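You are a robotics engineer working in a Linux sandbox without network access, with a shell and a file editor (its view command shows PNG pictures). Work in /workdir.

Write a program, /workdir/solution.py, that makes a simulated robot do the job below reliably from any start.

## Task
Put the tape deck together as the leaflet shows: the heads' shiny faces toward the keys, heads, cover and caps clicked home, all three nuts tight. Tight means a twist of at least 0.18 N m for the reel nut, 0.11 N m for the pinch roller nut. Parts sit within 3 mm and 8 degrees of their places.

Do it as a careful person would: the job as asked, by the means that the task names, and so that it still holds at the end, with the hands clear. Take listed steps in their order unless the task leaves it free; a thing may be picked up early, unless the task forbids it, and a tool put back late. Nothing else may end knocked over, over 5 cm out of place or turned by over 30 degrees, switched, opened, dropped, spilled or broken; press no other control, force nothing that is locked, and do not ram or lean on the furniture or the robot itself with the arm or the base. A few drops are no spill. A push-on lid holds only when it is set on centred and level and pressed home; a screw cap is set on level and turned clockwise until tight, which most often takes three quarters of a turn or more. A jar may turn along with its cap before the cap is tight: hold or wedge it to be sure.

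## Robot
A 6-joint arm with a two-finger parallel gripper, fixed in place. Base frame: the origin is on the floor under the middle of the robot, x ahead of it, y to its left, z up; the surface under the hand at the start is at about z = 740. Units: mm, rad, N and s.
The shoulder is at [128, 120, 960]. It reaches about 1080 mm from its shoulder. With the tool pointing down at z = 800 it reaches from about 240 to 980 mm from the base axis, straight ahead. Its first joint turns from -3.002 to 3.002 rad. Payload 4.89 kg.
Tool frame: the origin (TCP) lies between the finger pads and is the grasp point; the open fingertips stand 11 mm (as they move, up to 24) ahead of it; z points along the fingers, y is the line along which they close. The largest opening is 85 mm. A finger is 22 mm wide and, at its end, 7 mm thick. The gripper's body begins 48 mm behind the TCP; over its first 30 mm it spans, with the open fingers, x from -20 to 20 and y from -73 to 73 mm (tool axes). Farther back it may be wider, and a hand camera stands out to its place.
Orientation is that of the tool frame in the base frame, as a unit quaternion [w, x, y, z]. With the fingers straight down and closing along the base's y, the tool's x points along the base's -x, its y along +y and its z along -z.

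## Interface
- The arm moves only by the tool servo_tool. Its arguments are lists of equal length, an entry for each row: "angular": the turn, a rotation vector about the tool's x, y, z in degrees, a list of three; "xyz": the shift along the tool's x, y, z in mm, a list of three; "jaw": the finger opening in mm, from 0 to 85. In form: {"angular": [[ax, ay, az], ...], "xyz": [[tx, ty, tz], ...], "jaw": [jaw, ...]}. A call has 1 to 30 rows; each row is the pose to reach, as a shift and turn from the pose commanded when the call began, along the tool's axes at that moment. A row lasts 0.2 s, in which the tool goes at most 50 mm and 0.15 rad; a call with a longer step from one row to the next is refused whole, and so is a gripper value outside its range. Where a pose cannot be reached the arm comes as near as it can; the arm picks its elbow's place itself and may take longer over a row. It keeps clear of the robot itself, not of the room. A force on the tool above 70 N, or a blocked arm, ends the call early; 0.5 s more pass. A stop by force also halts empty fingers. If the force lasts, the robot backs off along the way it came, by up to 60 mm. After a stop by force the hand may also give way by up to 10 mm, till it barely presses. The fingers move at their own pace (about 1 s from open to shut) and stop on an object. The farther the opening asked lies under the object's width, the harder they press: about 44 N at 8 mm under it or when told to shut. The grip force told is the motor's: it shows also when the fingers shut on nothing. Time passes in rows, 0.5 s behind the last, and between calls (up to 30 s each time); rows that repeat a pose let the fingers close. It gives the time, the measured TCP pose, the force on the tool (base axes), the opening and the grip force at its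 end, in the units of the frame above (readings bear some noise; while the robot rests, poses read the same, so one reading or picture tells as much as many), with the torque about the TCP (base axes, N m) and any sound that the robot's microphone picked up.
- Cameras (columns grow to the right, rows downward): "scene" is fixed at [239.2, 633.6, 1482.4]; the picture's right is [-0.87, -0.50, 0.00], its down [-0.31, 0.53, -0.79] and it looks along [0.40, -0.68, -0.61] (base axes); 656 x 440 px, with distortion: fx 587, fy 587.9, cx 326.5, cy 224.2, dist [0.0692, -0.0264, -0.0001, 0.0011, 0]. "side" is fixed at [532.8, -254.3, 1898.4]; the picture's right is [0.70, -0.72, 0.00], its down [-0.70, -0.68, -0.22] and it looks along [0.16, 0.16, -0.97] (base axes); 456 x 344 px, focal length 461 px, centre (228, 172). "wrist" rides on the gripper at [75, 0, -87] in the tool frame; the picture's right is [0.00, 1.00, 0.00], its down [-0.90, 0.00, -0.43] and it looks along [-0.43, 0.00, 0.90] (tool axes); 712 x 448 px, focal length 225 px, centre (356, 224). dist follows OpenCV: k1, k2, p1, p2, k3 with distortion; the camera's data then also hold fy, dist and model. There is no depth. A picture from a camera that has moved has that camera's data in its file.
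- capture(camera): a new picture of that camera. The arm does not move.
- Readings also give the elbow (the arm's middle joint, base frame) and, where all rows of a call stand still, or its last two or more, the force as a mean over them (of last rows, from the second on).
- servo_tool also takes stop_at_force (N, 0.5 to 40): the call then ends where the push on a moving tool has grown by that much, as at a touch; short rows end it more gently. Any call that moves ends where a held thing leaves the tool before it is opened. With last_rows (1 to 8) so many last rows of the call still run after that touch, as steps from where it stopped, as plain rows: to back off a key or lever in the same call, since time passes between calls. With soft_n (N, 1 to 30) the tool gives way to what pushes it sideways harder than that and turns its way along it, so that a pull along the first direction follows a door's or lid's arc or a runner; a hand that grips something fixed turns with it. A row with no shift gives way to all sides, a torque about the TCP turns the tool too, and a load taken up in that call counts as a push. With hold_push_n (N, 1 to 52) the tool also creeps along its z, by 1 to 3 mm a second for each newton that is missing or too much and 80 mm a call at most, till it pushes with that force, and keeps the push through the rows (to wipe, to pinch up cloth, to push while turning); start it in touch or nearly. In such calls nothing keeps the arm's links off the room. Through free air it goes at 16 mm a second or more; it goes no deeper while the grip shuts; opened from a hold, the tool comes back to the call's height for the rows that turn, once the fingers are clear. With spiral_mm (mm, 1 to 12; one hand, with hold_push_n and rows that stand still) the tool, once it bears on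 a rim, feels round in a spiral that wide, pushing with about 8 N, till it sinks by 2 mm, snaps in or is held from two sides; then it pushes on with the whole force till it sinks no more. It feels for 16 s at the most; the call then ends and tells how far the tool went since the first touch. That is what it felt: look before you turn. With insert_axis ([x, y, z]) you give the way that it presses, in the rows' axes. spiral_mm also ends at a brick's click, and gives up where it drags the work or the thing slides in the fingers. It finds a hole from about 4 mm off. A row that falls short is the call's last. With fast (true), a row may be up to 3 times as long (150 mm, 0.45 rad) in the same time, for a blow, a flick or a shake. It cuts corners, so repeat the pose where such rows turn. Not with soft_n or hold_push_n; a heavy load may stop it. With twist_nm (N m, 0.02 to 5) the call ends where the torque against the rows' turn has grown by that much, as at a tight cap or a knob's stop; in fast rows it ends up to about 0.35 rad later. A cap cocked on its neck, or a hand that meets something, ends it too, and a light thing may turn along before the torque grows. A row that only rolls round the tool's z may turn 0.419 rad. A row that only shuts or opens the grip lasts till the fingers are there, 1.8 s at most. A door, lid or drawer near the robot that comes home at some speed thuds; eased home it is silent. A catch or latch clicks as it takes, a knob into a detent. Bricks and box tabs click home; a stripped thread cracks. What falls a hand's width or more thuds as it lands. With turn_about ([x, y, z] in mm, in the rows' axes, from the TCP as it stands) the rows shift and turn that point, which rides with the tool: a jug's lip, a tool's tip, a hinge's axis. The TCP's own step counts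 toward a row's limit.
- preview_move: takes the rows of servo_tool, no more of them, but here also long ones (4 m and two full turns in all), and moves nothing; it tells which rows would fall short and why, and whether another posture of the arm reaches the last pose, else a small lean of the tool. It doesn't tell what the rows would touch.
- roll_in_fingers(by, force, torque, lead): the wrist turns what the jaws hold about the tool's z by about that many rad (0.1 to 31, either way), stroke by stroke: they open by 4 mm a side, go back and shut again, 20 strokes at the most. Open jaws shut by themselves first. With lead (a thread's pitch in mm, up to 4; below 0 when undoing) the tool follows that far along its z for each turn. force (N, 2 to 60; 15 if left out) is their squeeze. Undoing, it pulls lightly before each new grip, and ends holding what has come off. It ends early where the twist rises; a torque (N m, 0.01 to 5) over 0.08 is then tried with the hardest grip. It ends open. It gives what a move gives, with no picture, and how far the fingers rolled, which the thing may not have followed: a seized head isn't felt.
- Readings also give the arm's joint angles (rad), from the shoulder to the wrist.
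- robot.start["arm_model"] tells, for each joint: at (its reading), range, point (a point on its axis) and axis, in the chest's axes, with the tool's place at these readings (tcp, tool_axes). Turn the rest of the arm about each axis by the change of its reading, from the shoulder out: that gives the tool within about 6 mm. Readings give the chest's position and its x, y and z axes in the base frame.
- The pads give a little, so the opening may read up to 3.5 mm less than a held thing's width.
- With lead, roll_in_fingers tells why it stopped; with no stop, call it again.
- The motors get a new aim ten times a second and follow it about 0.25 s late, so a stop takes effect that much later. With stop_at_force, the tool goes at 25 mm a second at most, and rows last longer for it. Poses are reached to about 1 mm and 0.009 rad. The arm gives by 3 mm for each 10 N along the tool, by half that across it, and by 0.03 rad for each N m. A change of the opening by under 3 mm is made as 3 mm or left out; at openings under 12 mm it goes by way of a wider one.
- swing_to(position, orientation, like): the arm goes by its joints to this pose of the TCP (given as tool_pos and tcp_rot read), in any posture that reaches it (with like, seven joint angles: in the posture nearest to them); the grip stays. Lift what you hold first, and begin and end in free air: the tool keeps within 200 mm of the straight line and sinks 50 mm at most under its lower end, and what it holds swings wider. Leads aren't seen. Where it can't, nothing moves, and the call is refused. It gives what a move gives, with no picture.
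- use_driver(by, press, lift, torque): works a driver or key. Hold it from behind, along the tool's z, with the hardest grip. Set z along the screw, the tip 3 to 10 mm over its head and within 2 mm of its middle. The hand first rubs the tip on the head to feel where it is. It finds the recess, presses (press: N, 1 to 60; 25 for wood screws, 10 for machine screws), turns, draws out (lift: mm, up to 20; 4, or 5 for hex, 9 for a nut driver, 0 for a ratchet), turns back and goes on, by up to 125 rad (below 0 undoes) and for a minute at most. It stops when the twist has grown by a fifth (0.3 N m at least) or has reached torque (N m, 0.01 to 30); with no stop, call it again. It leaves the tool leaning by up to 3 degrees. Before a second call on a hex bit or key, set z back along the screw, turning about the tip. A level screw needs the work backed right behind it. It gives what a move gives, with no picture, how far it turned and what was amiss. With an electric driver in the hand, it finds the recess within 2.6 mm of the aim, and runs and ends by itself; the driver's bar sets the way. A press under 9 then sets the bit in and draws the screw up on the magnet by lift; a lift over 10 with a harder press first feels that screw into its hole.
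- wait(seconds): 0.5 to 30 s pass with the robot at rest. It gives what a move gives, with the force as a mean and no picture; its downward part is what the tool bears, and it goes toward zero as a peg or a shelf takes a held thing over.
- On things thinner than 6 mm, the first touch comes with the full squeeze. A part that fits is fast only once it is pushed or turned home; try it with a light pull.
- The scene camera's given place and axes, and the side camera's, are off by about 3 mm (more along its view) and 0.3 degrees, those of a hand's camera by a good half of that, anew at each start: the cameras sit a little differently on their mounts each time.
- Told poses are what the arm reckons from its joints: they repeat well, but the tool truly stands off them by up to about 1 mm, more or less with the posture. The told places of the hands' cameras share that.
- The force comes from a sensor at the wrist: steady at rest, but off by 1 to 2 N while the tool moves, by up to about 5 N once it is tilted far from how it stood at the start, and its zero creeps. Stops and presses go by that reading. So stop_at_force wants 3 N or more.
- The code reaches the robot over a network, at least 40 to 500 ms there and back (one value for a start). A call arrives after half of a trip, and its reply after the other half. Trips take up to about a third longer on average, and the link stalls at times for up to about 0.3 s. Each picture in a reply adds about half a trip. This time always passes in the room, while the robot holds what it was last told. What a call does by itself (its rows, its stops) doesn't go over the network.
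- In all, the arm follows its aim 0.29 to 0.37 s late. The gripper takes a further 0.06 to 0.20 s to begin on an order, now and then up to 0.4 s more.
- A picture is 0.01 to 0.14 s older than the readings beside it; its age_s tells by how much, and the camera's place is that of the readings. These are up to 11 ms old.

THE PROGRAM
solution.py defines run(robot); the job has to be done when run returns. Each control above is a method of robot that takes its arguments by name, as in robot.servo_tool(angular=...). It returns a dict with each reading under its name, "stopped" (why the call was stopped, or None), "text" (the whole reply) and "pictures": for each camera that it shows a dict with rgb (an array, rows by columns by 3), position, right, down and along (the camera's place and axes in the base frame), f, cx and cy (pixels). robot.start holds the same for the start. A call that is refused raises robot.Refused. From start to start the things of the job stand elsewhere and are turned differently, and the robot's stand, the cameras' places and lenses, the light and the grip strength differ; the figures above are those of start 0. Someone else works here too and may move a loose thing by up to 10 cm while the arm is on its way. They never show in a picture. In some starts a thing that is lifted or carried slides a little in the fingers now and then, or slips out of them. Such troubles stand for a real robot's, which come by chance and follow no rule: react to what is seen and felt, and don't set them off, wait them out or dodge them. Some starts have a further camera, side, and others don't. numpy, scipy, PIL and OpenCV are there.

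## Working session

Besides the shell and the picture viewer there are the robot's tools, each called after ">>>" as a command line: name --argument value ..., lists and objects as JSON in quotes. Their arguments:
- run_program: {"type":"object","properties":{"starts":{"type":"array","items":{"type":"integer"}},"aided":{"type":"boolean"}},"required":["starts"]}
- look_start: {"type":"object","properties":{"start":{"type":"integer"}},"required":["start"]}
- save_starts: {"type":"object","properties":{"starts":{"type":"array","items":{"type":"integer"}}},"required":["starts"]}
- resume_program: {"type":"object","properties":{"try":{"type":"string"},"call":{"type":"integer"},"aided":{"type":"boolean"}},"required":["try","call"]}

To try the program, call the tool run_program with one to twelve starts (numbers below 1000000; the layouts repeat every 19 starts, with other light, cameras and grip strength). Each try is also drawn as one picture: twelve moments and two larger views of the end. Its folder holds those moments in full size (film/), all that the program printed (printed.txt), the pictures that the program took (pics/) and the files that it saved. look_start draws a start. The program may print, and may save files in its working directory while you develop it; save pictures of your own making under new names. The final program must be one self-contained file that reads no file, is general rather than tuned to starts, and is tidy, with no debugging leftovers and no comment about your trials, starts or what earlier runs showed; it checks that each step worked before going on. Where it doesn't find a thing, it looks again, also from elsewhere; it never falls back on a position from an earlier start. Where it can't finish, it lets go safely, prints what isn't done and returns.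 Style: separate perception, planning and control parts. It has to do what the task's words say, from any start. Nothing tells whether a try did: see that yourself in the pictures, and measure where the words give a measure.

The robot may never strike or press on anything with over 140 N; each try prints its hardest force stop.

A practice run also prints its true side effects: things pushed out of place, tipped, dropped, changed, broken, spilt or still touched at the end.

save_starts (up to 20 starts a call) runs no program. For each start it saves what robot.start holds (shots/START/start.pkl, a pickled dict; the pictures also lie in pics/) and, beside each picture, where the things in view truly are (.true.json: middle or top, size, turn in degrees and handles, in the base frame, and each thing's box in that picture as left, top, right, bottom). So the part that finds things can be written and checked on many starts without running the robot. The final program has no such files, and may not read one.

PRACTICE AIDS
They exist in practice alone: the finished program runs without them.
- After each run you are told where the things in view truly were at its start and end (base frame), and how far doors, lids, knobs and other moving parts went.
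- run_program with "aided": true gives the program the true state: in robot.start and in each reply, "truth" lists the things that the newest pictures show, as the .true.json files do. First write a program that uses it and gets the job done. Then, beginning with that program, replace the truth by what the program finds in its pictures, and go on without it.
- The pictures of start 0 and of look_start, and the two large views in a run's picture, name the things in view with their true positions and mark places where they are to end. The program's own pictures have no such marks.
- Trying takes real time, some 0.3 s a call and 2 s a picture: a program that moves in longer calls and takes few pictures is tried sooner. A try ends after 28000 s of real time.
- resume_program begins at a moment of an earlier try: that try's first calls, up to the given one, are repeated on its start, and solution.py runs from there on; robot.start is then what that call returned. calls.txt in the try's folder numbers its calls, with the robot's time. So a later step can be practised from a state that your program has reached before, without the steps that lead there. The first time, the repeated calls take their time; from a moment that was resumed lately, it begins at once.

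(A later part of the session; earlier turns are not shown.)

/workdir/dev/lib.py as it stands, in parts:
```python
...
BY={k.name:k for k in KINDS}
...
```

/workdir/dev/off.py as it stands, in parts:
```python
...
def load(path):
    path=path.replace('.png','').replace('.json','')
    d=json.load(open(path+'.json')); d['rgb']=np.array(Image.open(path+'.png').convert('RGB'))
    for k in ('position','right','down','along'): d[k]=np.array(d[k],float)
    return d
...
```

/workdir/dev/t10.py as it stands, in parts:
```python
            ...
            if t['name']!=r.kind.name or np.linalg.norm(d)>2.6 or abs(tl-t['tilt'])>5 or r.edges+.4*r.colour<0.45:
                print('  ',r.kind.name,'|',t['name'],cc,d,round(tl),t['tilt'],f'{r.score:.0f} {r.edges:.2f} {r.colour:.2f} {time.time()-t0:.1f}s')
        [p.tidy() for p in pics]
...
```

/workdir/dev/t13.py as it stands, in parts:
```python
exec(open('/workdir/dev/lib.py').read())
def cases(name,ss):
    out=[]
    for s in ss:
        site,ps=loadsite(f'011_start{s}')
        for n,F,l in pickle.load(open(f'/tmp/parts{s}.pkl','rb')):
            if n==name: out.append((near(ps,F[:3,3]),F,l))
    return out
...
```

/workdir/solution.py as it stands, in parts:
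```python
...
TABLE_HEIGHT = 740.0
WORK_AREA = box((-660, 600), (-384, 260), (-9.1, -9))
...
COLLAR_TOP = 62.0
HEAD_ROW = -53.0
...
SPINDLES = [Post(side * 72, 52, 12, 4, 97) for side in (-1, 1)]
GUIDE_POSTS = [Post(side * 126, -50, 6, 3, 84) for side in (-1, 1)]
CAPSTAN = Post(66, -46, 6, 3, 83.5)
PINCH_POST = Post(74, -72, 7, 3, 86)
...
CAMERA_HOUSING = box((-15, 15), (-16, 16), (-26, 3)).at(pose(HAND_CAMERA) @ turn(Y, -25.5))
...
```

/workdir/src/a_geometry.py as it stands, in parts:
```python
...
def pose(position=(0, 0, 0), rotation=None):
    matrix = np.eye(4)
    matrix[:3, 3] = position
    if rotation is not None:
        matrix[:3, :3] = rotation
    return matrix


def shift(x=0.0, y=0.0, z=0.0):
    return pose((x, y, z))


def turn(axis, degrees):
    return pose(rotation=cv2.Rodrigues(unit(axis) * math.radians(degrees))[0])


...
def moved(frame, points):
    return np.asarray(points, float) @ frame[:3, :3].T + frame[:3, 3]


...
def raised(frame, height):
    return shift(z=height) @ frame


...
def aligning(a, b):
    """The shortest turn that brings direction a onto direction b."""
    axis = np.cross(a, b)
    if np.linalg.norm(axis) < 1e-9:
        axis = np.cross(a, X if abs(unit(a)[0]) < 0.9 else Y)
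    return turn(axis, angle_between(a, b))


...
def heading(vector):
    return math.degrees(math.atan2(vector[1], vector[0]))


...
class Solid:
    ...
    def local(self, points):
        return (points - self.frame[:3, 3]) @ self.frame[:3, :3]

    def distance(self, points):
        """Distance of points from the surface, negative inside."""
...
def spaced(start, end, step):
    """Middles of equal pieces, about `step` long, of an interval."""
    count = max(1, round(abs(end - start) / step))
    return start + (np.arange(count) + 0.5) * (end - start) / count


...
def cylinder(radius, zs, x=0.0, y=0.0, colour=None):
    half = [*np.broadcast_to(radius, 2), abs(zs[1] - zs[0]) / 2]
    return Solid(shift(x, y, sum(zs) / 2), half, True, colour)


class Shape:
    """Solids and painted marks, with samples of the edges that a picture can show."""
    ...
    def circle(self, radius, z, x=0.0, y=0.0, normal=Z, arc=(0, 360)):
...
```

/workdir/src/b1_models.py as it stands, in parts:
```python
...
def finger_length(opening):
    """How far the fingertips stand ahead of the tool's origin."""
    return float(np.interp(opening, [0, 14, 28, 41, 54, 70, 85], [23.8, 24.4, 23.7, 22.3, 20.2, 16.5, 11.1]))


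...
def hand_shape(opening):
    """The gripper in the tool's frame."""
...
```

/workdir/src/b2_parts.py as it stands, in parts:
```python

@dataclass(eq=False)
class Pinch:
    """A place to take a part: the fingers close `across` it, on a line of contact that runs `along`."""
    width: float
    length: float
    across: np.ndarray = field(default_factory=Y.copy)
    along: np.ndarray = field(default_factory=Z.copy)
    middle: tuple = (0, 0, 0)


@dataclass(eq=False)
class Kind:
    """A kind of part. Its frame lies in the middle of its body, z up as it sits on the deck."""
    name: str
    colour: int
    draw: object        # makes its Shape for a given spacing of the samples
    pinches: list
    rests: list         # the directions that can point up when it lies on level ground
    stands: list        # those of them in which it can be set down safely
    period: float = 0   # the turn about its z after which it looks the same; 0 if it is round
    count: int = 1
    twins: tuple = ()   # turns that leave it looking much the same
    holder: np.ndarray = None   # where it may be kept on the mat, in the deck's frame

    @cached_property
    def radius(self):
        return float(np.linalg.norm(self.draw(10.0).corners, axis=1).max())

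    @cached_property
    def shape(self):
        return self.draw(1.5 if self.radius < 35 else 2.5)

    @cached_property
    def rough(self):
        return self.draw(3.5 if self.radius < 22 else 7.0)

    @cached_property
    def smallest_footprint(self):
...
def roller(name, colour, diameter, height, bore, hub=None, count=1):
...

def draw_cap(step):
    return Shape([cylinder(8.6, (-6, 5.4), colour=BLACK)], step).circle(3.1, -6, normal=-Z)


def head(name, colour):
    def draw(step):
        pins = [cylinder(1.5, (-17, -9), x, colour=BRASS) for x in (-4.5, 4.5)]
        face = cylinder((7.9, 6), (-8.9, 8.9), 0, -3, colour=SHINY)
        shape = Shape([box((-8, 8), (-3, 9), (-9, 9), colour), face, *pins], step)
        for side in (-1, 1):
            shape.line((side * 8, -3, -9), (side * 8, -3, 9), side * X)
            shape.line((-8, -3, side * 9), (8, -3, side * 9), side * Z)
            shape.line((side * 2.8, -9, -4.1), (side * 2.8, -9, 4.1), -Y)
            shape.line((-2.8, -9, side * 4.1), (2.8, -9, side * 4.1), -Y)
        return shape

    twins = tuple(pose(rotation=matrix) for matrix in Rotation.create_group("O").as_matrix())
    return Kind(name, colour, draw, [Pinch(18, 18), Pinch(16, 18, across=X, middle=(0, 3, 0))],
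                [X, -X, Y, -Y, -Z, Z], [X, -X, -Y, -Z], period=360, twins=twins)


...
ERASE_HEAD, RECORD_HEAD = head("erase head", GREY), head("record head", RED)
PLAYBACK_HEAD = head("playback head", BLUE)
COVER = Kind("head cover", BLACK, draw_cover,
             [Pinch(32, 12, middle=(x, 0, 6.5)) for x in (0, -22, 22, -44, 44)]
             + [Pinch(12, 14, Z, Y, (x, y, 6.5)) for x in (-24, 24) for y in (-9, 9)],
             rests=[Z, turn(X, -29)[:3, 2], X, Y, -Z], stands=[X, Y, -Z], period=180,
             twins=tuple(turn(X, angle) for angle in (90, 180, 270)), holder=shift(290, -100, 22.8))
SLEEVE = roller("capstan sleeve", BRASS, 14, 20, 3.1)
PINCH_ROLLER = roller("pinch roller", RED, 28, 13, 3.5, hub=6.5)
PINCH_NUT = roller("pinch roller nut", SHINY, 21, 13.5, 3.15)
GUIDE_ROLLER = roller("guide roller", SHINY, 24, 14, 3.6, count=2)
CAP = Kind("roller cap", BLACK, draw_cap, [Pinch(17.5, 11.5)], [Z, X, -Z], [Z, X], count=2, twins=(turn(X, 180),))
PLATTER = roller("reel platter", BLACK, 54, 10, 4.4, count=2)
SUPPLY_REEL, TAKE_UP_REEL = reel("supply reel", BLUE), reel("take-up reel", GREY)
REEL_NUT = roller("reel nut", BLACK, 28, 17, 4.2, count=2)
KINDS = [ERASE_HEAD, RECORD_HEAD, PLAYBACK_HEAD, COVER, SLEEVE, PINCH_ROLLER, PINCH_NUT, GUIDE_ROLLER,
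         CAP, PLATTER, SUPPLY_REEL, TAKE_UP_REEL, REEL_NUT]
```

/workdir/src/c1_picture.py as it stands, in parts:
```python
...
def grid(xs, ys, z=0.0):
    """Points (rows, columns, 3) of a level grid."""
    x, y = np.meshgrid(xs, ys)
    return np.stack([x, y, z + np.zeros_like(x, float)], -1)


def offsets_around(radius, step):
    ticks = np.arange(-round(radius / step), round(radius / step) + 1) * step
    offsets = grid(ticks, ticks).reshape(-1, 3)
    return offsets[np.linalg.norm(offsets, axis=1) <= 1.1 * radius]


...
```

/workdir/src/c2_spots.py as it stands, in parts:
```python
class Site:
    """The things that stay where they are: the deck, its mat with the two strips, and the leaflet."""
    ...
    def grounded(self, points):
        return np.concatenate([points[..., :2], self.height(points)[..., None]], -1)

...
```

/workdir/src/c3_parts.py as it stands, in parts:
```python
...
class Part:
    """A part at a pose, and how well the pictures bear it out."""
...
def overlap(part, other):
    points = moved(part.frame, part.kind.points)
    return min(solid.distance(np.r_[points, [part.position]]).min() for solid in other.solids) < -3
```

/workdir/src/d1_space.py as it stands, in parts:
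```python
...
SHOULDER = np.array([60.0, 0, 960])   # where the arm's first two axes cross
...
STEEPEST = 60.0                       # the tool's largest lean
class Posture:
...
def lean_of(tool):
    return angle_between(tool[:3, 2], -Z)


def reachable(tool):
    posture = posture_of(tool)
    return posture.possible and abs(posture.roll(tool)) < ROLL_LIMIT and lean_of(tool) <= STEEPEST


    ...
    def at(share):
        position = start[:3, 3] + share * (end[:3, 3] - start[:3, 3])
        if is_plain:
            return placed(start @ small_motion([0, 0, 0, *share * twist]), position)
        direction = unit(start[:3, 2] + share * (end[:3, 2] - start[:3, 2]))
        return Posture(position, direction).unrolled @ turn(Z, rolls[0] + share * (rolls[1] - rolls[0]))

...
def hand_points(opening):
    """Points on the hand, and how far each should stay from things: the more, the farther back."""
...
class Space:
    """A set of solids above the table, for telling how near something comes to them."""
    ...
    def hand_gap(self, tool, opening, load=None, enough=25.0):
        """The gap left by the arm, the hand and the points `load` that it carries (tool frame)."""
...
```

```bash
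cd /workdir && python - <<'E'
p='src/b2_parts.py'; s=open(p).read()
a=s.index('def draw_cap'); b=s.index('def head(')
s=s[:a]+'''def nut(name, colour, diameter, height, bore, count=1):
    """A knurled nut with a narrow boss underneath."""
    top, shoulder = height / 2 - 0.3, 3.5 - height / 2

    def draw(step):
        solids = [cylinder(diameter / 2 - 0.15, (shoulder, top), colour=colour),
                  cylinder(bore + 3.5, (-height / 2, shoulder), colour=colour)]
        return Shape(solids, step).circle(bore, top).circle(bore, -height / 2, normal=-Z)

    return Kind(name, colour, draw, [Pinch(diameter, height - 3.5, middle=(0, 0, 1.75))], [Z, X, -Z], [Z, X],
                count=count, twins=(turn(X, 180),))


def draw_cap(step):
    shape = Shape([cylinder(8.8, (-6, 4), colour=BLACK)], step, hidden=[cylinder(7, (4, 6), colour=BLACK)])
    return shape.circle(7, 6).circle(3.2, -6, normal=-Z)


'''+s[b:]
s=s.replace('PINCH_NUT = roller(','PINCH_NUT = nut(').replace('REEL_NUT = roller(','REEL_NUT = nut(')
s=s.replace('CAP = Kind("roller cap", BLACK, draw_cap, [Pinch(17.5, 11.5)], [Z, X, -Z], [Z, X], count=2, twins=(turn(X, 180),))',
 'CAP = Kind("roller cap", BLACK, draw_cap, [Pinch(18, 10, middle=(0, 0, -1))], [Z, X, -Z], [Z, X],\n           count=2, twins=(turn(X, 180),))')
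s+='''

@dataclass(eq=False)
class Seat:
    """Where a part belongs, in the deck's frame, and how it is made fast."""
    kind: Kind
    frame: np.ndarray
    travel: float        # how far it slides on its post or into its holes
    clicks: bool = False
    twist: float = 0.0   # N m, for a nut

    @property
    def name(self):
        side = "" if self.kind.count == 1 else "left " if self.frame[0, 3] < 0 else "right "
        return side + self.kind.name


def on_post(kind, post, rise=0.0, **fastening):
    """The seat of a part that lies `rise` above the collar of a post."""
    bottom = COLLAR_TOP + rise
    return Seat(kind, shift(post.x, post.y, bottom - kind.rough.corners[:, 2].min()), post.top - bottom, **fastening)


# The leaflet's steps. The nuts get a good deal more than the least twist asked for.
STEPS = [
    [Seat(kind, shift(x, HEAD_ROW, 78), 8, clicks=True)
     for kind, x in ((ERASE_HEAD, -48), (RECORD_HEAD, -20), (PLAYBACK_HEAD, 8))],
    [Seat(COVER, shift(-20, HEAD_ROW, 81.5), 8, clicks=True)],
    [on_post(SLEEVE, CAPSTAN), on_post(PINCH_ROLLER, PINCH_POST)],
    [on_post(PINCH_NUT, PINCH_POST, 13, twist=0.16)],
    [on_post(GUIDE_ROLLER, post) for post in GUIDE_POSTS],
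    [on_post(CAP, post, 14, clicks=True) for post in GUIDE_POSTS],
    [on_post(PLATTER, post) for post in SPINDLES],
    [on_post(kind, post, 10) for kind, post in zip((SUPPLY_REEL, TAKE_UP_REEL), SPINDLES)],
    [on_post(REEL_NUT, post, 22, twist=0.26) for post in SPINDLES],
]
'''
open(p,'w').write(s)
E
cat > src/c4_bench.py <<'E'


class Bench:
    """What is known to lie where."""

    def __init__(self, site):
        self.site = site
        self.loose = []     # parts that are still to be mounted
        self.mounted = {}   # for each seat, the part on it
        self.clutter = []   # spots that hold something else, or have not been looked at closely

    def parts(self, without=None):
        return [part for part in (*self.loose, *self.mounted.values()) if part is not without]

    def space(self, without=None):
        things = self.parts(without) + self.clutter
        return Space(self.site.solids + [solid for thing in things for solid in thing.solids], TABLE_HEIGHT)

    def of_kind(self, kind):
        return [part for part in self.loose if part.kind is kind]

    def wanted(self, kind):
        """How many parts of a kind are still to be mounted."""
        return kind.count - sum(seat.kind is kind for seat in self.mounted)

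    def missing(self):
        return [kind for kind in KINDS if len(self.of_kind(kind)) < self.wanted(kind)]

    def add(self, part):
        """Take in a sighting, unless better ones already fill its place or make up the number."""
        rivals = [other for other in self.loose if overlap(part, other) or overlap(other, part)]
        if any(rival.score > part.score for rival in rivals):
            return
        self.loose = [other for other in self.loose if other not in rivals] + [part]
        for surplus in sorted(self.of_kind(part.kind), key=lambda other: -other.score)[self.wanted(part.kind):]:
            self.loose.remove(surplus)

    def forget(self, part):
        self.loose = [other for other in self.loose if other is not part]
E
cat > src/d2_moves.py <<'E'


APPROACH = 32.0           # the straight way along the fingers, to a part and away from it
SNUG, ROOMY = 6.0, 13.0   # how much wider than a part the fingers open
LEAST_CONTACT = 4.0


class Grips:
    """All the ways to hold a kind of part, as tool poses in the part's frame."""

    def __init__(self, kind):
        self.kind = kind
        rows = [row for pinch in kind.pinches for sign in (1, -1) for angle in range(0, 360, 5)
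                for row in self.at_angle(pinch, sign * pinch.across, angle)]
        self.holds, self.widths, self.costs = [np.array(column) for column in zip(*rows)]
        self.is_axial = (self.holds[:, 2, 2] < -0.9999) & (np.abs(self.holds[:, :2, 3]).max(1) < 0.01)

    @staticmethod
    def at_angle(pinch, across, angle):
        """Pose, width and cost of the grips with one direction of the fingers: the less contact, the dearer."""
        forward = moved(turn(across, angle), -pinch.along)
        rotation = np.stack([np.cross(across, forward), across, forward], 1)
        sideways, _, ahead = pinch.along @ rotation
        line, tip = spaced(-pinch.length / 2, pinch.length / 2, 0.25), finger_length(pinch.width)
        for side in (0, -3, 3):
            for depth in np.arange(-6, 7, 1.0):
                contact = ((np.abs(line * sideways - side) < 9) & (line * ahead < depth - 2 * abs(sideways))).sum() / 4
                if contact >= LEAST_CONTACT:
                    yield (pose(pinch.middle + rotation @ [side, 0, depth - tip], rotation), pinch.width,
                           14 / min(contact, 12) + 0.15 * abs(side) + 0.015 * abs(pinch.middle[0]))

    @lru_cache(None)
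    def stance_costs(self, up):
        """What each grip costs by the hand's lean when `up` points up; infinite where the ground is in the way."""
        upward = np.array(up) @ self.holds[:, :3, :3]
        lean, sideways = np.degrees(np.arccos(np.clip(-upward[:, 2], -1, 1))), np.degrees(np.arcsin(upward[:, 1] / 1.01))
        room = self.holds[:, :3, 3] @ up - (self.kind.rough.corners @ up).min()
        usable = lean <= STEEPEST
        for width in np.unique(self.widths):
            corners = np.r_[hand_shape(round(width + SNUG)).corners, CAMERA_HOUSING.corners]
            which = usable & (self.widths == width)
            room[which] += (upward[which] @ corners.T).min(1)
        return np.where(usable & (room > 0.6), (lean / 28) ** 2 + (sideways / 20) ** 2, np.inf)

    @lru_cache(None)
    def fits_round(self, index):
        """Whether the open hand stays clear of the part itself."""
        points = moved(self.holds[index], hand_points(round(self.widths[index] + SNUG))[0])
        return min(solid.distance(points).min() for solid in self.kind.rough.solids) > 1


grips_of = lru_cache(None)(Grips)


def working_gap(space, tool, width, enough=6.0):
    """The least room that the hand has while it takes or leaves a part at this pose."""
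    gap = enough
    for spot, opening in ((tool, width + SNUG), (tool, width), (tool @ shift(z=-APPROACH), width + SNUG),
                          (raised(tool, 25), width)):
        gap = min(gap, space.hand_gap(spot, opening, enough=enough))
        if gap < -2:
            break
    return gap


def widest_opening(space, tool, width):
    """How far the fingers can open round a part here, to allow for an error in its place."""
    for opening in np.arange(width + ROOMY, width + SNUG, -2.0):
        if min(space.hand_gap(tool @ shift(z=-back), opening, enough=2) for back in (0, APPROACH / 2)) > 0.5:
            return opening
    return width + SNUG


class Station:
    """A pose of a part at which the hand is to take it or leave it."""

    def __init__(self, space, kind, frame, seat=None, surcharge=0.0):
        self.space, self.grips, self.frame, self.seat = space, grips_of(kind), frame, seat
        self.estimates = self.grips.stance_costs(tuple(np.round(frame[2, :3], 3))) + surcharge
        if seat is not None and seat.twist:
            self.estimates = np.where(self.grips.is_axial, self.estimates, np.inf)
        self.known = {}

    def gap(self, hold, width):
        tool = self.frame @ hold
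        if self.seat is not None and self.seat.twist:
            points, margins = hand_points(round(width + 10))
            swept = [self.space.gap(moved(tool @ turn(Z, angle), points), margins, 6) for angle in range(0, 360, 20)]
            return min(min(swept) + 1.5, working_gap(self.space, tool, width) + 1.5)
        if self.seat is not None and self.seat.clicks:
            tool = raised(tool, 2)   # the last bit can be pressed from above
        return working_gap(self.space, tool, width)

    def cost(self, index):
        if index not in self.known:
            hold, width = self.grips.holds[index], self.grips.widths[index]
            gap = self.gap(hold, width) if reachable(self.frame @ hold) else -1
            self.known[index] = self.estimates[index] + 3 * math.exp(-gap / 1.5) if gap > 0 else np.inf
            if gap > 0 and self.seat is None:
                self.known[index] += 0.15 * (width + ROOMY - widest_opening(self.space, self.frame @ hold, width))
        return self.known[index]


@dataclass(eq=False)
class Move:
    """One pick and place: to a seat, or to a free place on the way there."""
    start: Station
    end: Station
    hold: np.ndarray   # the tool's pose in the part's frame
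    width: float
    cost: float


def cheapest(stations, index, limit):
    """The station where a grip costs least, and that cost, if it is below `limit`."""
    best = None
    for station in sorted(stations, key=lambda station: station.estimates[index]):
        if station.estimates[index] + 0.5 >= limit:
            break
        if station.cost(index) < limit:
            best, limit = station, station.cost(index)
    return best, limit


def best_move(starts, ends, slack=0.3, most_trials=500):
    """The cheapest move from one of the starts to one of the ends, give or take `slack`."""
    if not ends:
        return None
    grips = starts[0].grips
    at_start, at_end = [np.min([station.estimates for station in stations], 0) for stations in (starts, ends)]
    bounds, best, limit = grips.costs + at_start + at_end, None, 1e3
    for index in np.argsort(bounds)[:most_trials]:
        if bounds[index] >= limit:
            break
        start, taking = cheapest(starts, index, limit - grips.costs[index] - at_end[index])
        if start is not None and grips.fits_round(index):
            end, leaving = cheapest(ends, index, limit - grips.costs[index] - taking)
            if end is not None:
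                best = Move(start, end, grips.holds[index], grips.widths[index], grips.costs[index] + taking + leaving)
                limit = best.cost - slack
    return best


def look_alikes(kind, frame):
    """The poses that leave a part just as it is; for a round one, the first has its y axis level."""
    if not kind.period:
        frame = frame @ turn(Z, heading(frame[2, :2]) if abs(frame[2, 2]) < 0.999 else 0)
    return [frame @ turn(Z, angle) for angle in np.arange(0, 360, kind.period or 15)]


def free_places(bench, part, count=2):
    """Level places with room all round, within easy reach and not far from the part."""
    site, kind = bench.site, part.kind
    points = site.grounded(moved(site.deck, grid(np.arange(-480, 441, 20), np.arange(-330, 181, 20)).reshape(-1, 3)))
    ring = offsets_around(kind.radius + 18, (kind.radius + 18) / 3)
    is_level = (site.height(points[:, None] + ring) == points[:, 2:]).all(1) & (points[:, 2] <= MAT_HEIGHT + 0.1)
    is_inside = WORK_AREA.at(site.deck).local(points)[:, 1] > kind.radius + 35 - WORK_AREA.half[1]
    points = points[is_level & is_inside]
    solids = [solid for solid in bench.space(part).solids if solid is not site.mat]
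    room = np.min([solid.distance(points + 10 * Z) + (40 if solid in site.strips else 0) for solid in solids], 0)
    stretch_out = np.linalg.norm(points[:, :2] - SHOULDER[:2], axis=1)
    scores = (np.minimum(room - kind.radius, 100) - 0.06 * np.linalg.norm(points - part.position, axis=1)
              - 0.4 * np.maximum(np.abs(stretch_out - 540) - 110, 0))
    scores[room < kind.radius + 12] = -np.inf
    places = []
    while len(places) < count and np.isfinite(scores).any():
        places.append(points[scores.argmax()])
        scores[np.linalg.norm(points - places[-1], axis=1) < 150] = -np.inf
    return places


def stages(bench, part):
    """Poses in which the part can be set down safely."""
    frames = []
    for place in free_places(bench, part):
        for up in part.kind.stands:
            height = -(part.kind.rough.corners @ up).min()
            frames += [pose(place + height * Z) @ turn(Z, yaw) @ aligning(up, Z) for yaw in range(0, 360, 30)]
    return frames


def lies_true(part):
    """Whether its tilt is known well enough to take it straight to its seat."""
    return not part.leans and (part.kind.period > 0 or part.frame[2, 2] > 0.99)


def plan_move(bench, part, seat=None):
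    """The next move toward the seat, by way of regrips where needed; without a seat, out of the way."""
    space, kind = bench.space(part), part.kind
    starts = [Station(space, kind, frame) for frame in look_alikes(kind, part.frame)]
    if seat is None:
        return best_move(starts, [Station(space, kind, frame) for frame in stages(bench, part)])
    ends = [Station(space, kind, frame, seat) for frame in look_alikes(kind, bench.site.deck @ seat.frame)]
    move = best_move(starts, ends) if lies_true(part) else None
    waiting = [] if move else [Station(space, kind, frame) for frame in stages(bench, part)]
    while move is None and waiting and ends:
        onward = [(stage, best_move([stage], ends, slack=1.0, most_trials=60)) for stage in waiting]
        ends = [Station(space, kind, stage.frame, surcharge=step.cost) for stage, step in onward if step]
        waiting = [stage for stage, step in onward if step is None]
        move = best_move(starts, ends)
    return move


def plan_resting(bench, part, hold, width):
    """The best pose in which to set down a part that is already in the hand."""
    space = bench.space(part)
    for frame in sorted(stages(bench, part), key=lambda frame: round(lean_of(frame @ hold) / 5)):
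        if working_gap(space, frame @ hold, width) > 0:
            return frame
    return None


def in_order(bench, seats):
    """A step's seats, sorted so that a hand which has to lean with a head does so over empty seats."""
    def urgency(seat):
        parts = bench.of_kind(seat.kind)
        if seat.kind.period != 360 or not parts:
            return 0
        up = parts[0].frame[2, :3]
        return -2 if abs(up[1]) > 0.8 else np.sign(up[0]) * (seats.index(seat) - 1)

    return sorted(seats, key=urgency)
E
cat > dev/t14.py <<'E'
exec(open('/workdir/dev/lib.py').read())
print(len(hand_points(24)[0]))
for s in map(int,sys.argv[1:]):
    deck,mount=pickle.load(open(f'/tmp/cal_011_start{s}.pkl','rb')); b=Bench(Site(deck)); t00=time.time()
    for n,F,l in pickle.load(open(f'/tmp/parts{s}.pkl','rb')): b.add(Part(BY[n],F,leans=l))
    print('start',s)
    for step in STEPS:
        for seat in in_order(b,step):
            ps=b.of_kind(seat.kind); txt=''; t0=time.time(); show=False
            if ps:
                part=ps[0]
                for k in range(5):
                    m=plan_move(b,part,seat)
                    if m is None: txt+=' NONE'; show=True; break
                    tip=moved(m.hold,[0,0,finger_length(m.width)])
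                    txt+=f' [{lean_of(m.start.frame@m.hold):.0f}>{lean_of(m.end.frame@m.hold):.0f} w{m.width:.0f} tip{tip.round(0)} g{m.start.gap(m.hold,m.width):.1f},{m.end.gap(m.hold,m.width):.1f} c{m.cost:.1f}]'
                    show|=m.cost>4.5
                    b.forget(part)
                    if m.end.seat: break
                    part=Part(part.kind,m.end.frame); b.loose.append(part); txt+=f' up{m.end.frame[2,:3].round()}'
                b.forget(part)
            b.mounted[seat]=Part(seat.kind,deck@seat.frame)
            if show or s==0: print('  ',seat.name,txt.replace('  ',' '),f'{time.time()-t0:.1f}s',flush=True)
E
python dev/t14.py 0
```

```text
3065
start 0
   erase head  [16>10 w18 tip[-3. 0. -1.] g3.1,2.5 c12.7] up[1. 0. 0.] [50>40 w18 tip[ 3. 0. -1.] g1.9,2.2 c9.6] 11.9s
   record head  [55>35 w18 tip[ 2. 0. -2.] g1.3,2.4 c9.6] 0.7s
   playback head  [0>0 w18 tip[-3. 0. -0.] g4.8,4.4 c11.5] up[1. 0. 0.] [50>40 w18 tip[ 3. 0. -1.] g1.9,2.2 c9.6] 11.1s
   head cover  [0>0 w32 tip[0. 0. 0.] g6.0,6.0 c1.3] 0.7s
   capstan sleeve  [0>0 w14 tip[ 0. 0. -2.] g6.0,2.4 c1.8] 1.3s
   pinch roller  [0>0 w28 tip[ 0. 0. -5.] g1.6,4.2 c2.5] 2.4s
   pinch roller nut  [0>0 w21 tip[0. 0. 2.] g6.0,1.6 c3.9] 13.4s
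   left guide roller  [0>0 w24 tip[ 0. 0. -5.] g1.6,4.7 c2.3] 1.7s
   right guide roller  [0>0 w24 tip[ 0. 0. -5.] g2.1,4.7 c2.0] 0.4s
   left roller cap  [0>0 w18 tip[ 0. 0. -4.] g1.3,3.3 c3.4] 4.1s
   right roller cap  [0>0 w18 tip[ 0. 0. -4.] g1.2,3.3 c3.4] 5.6s
   left reel platter  [0>0 w54 tip[ 0. 0. -2.] g3.1,5.7 c2.4] 1.7s
   right reel platter  [0>0 w54 tip[ 0. 0. -2.] g3.1,5.7 c2.4] 3.9s
   supply reel  [0>0 w54 tip[ 0. 0. -3.] g3.1,2.3 c2.6] 1.2s
   take-up reel  [10>10 w54 tip[-0. -0. -2.] g2.4,2.3 c3.3] 1.5s
   left reel nut  [0>0 w28 tip[ 0. 0. -4.] g4.6,5.1 c1.4] 0.2s
   right reel nut  [0>0 w28 tip[ 0. 0. -4.] g4.4,5.1 c1.4] 0.1s
```

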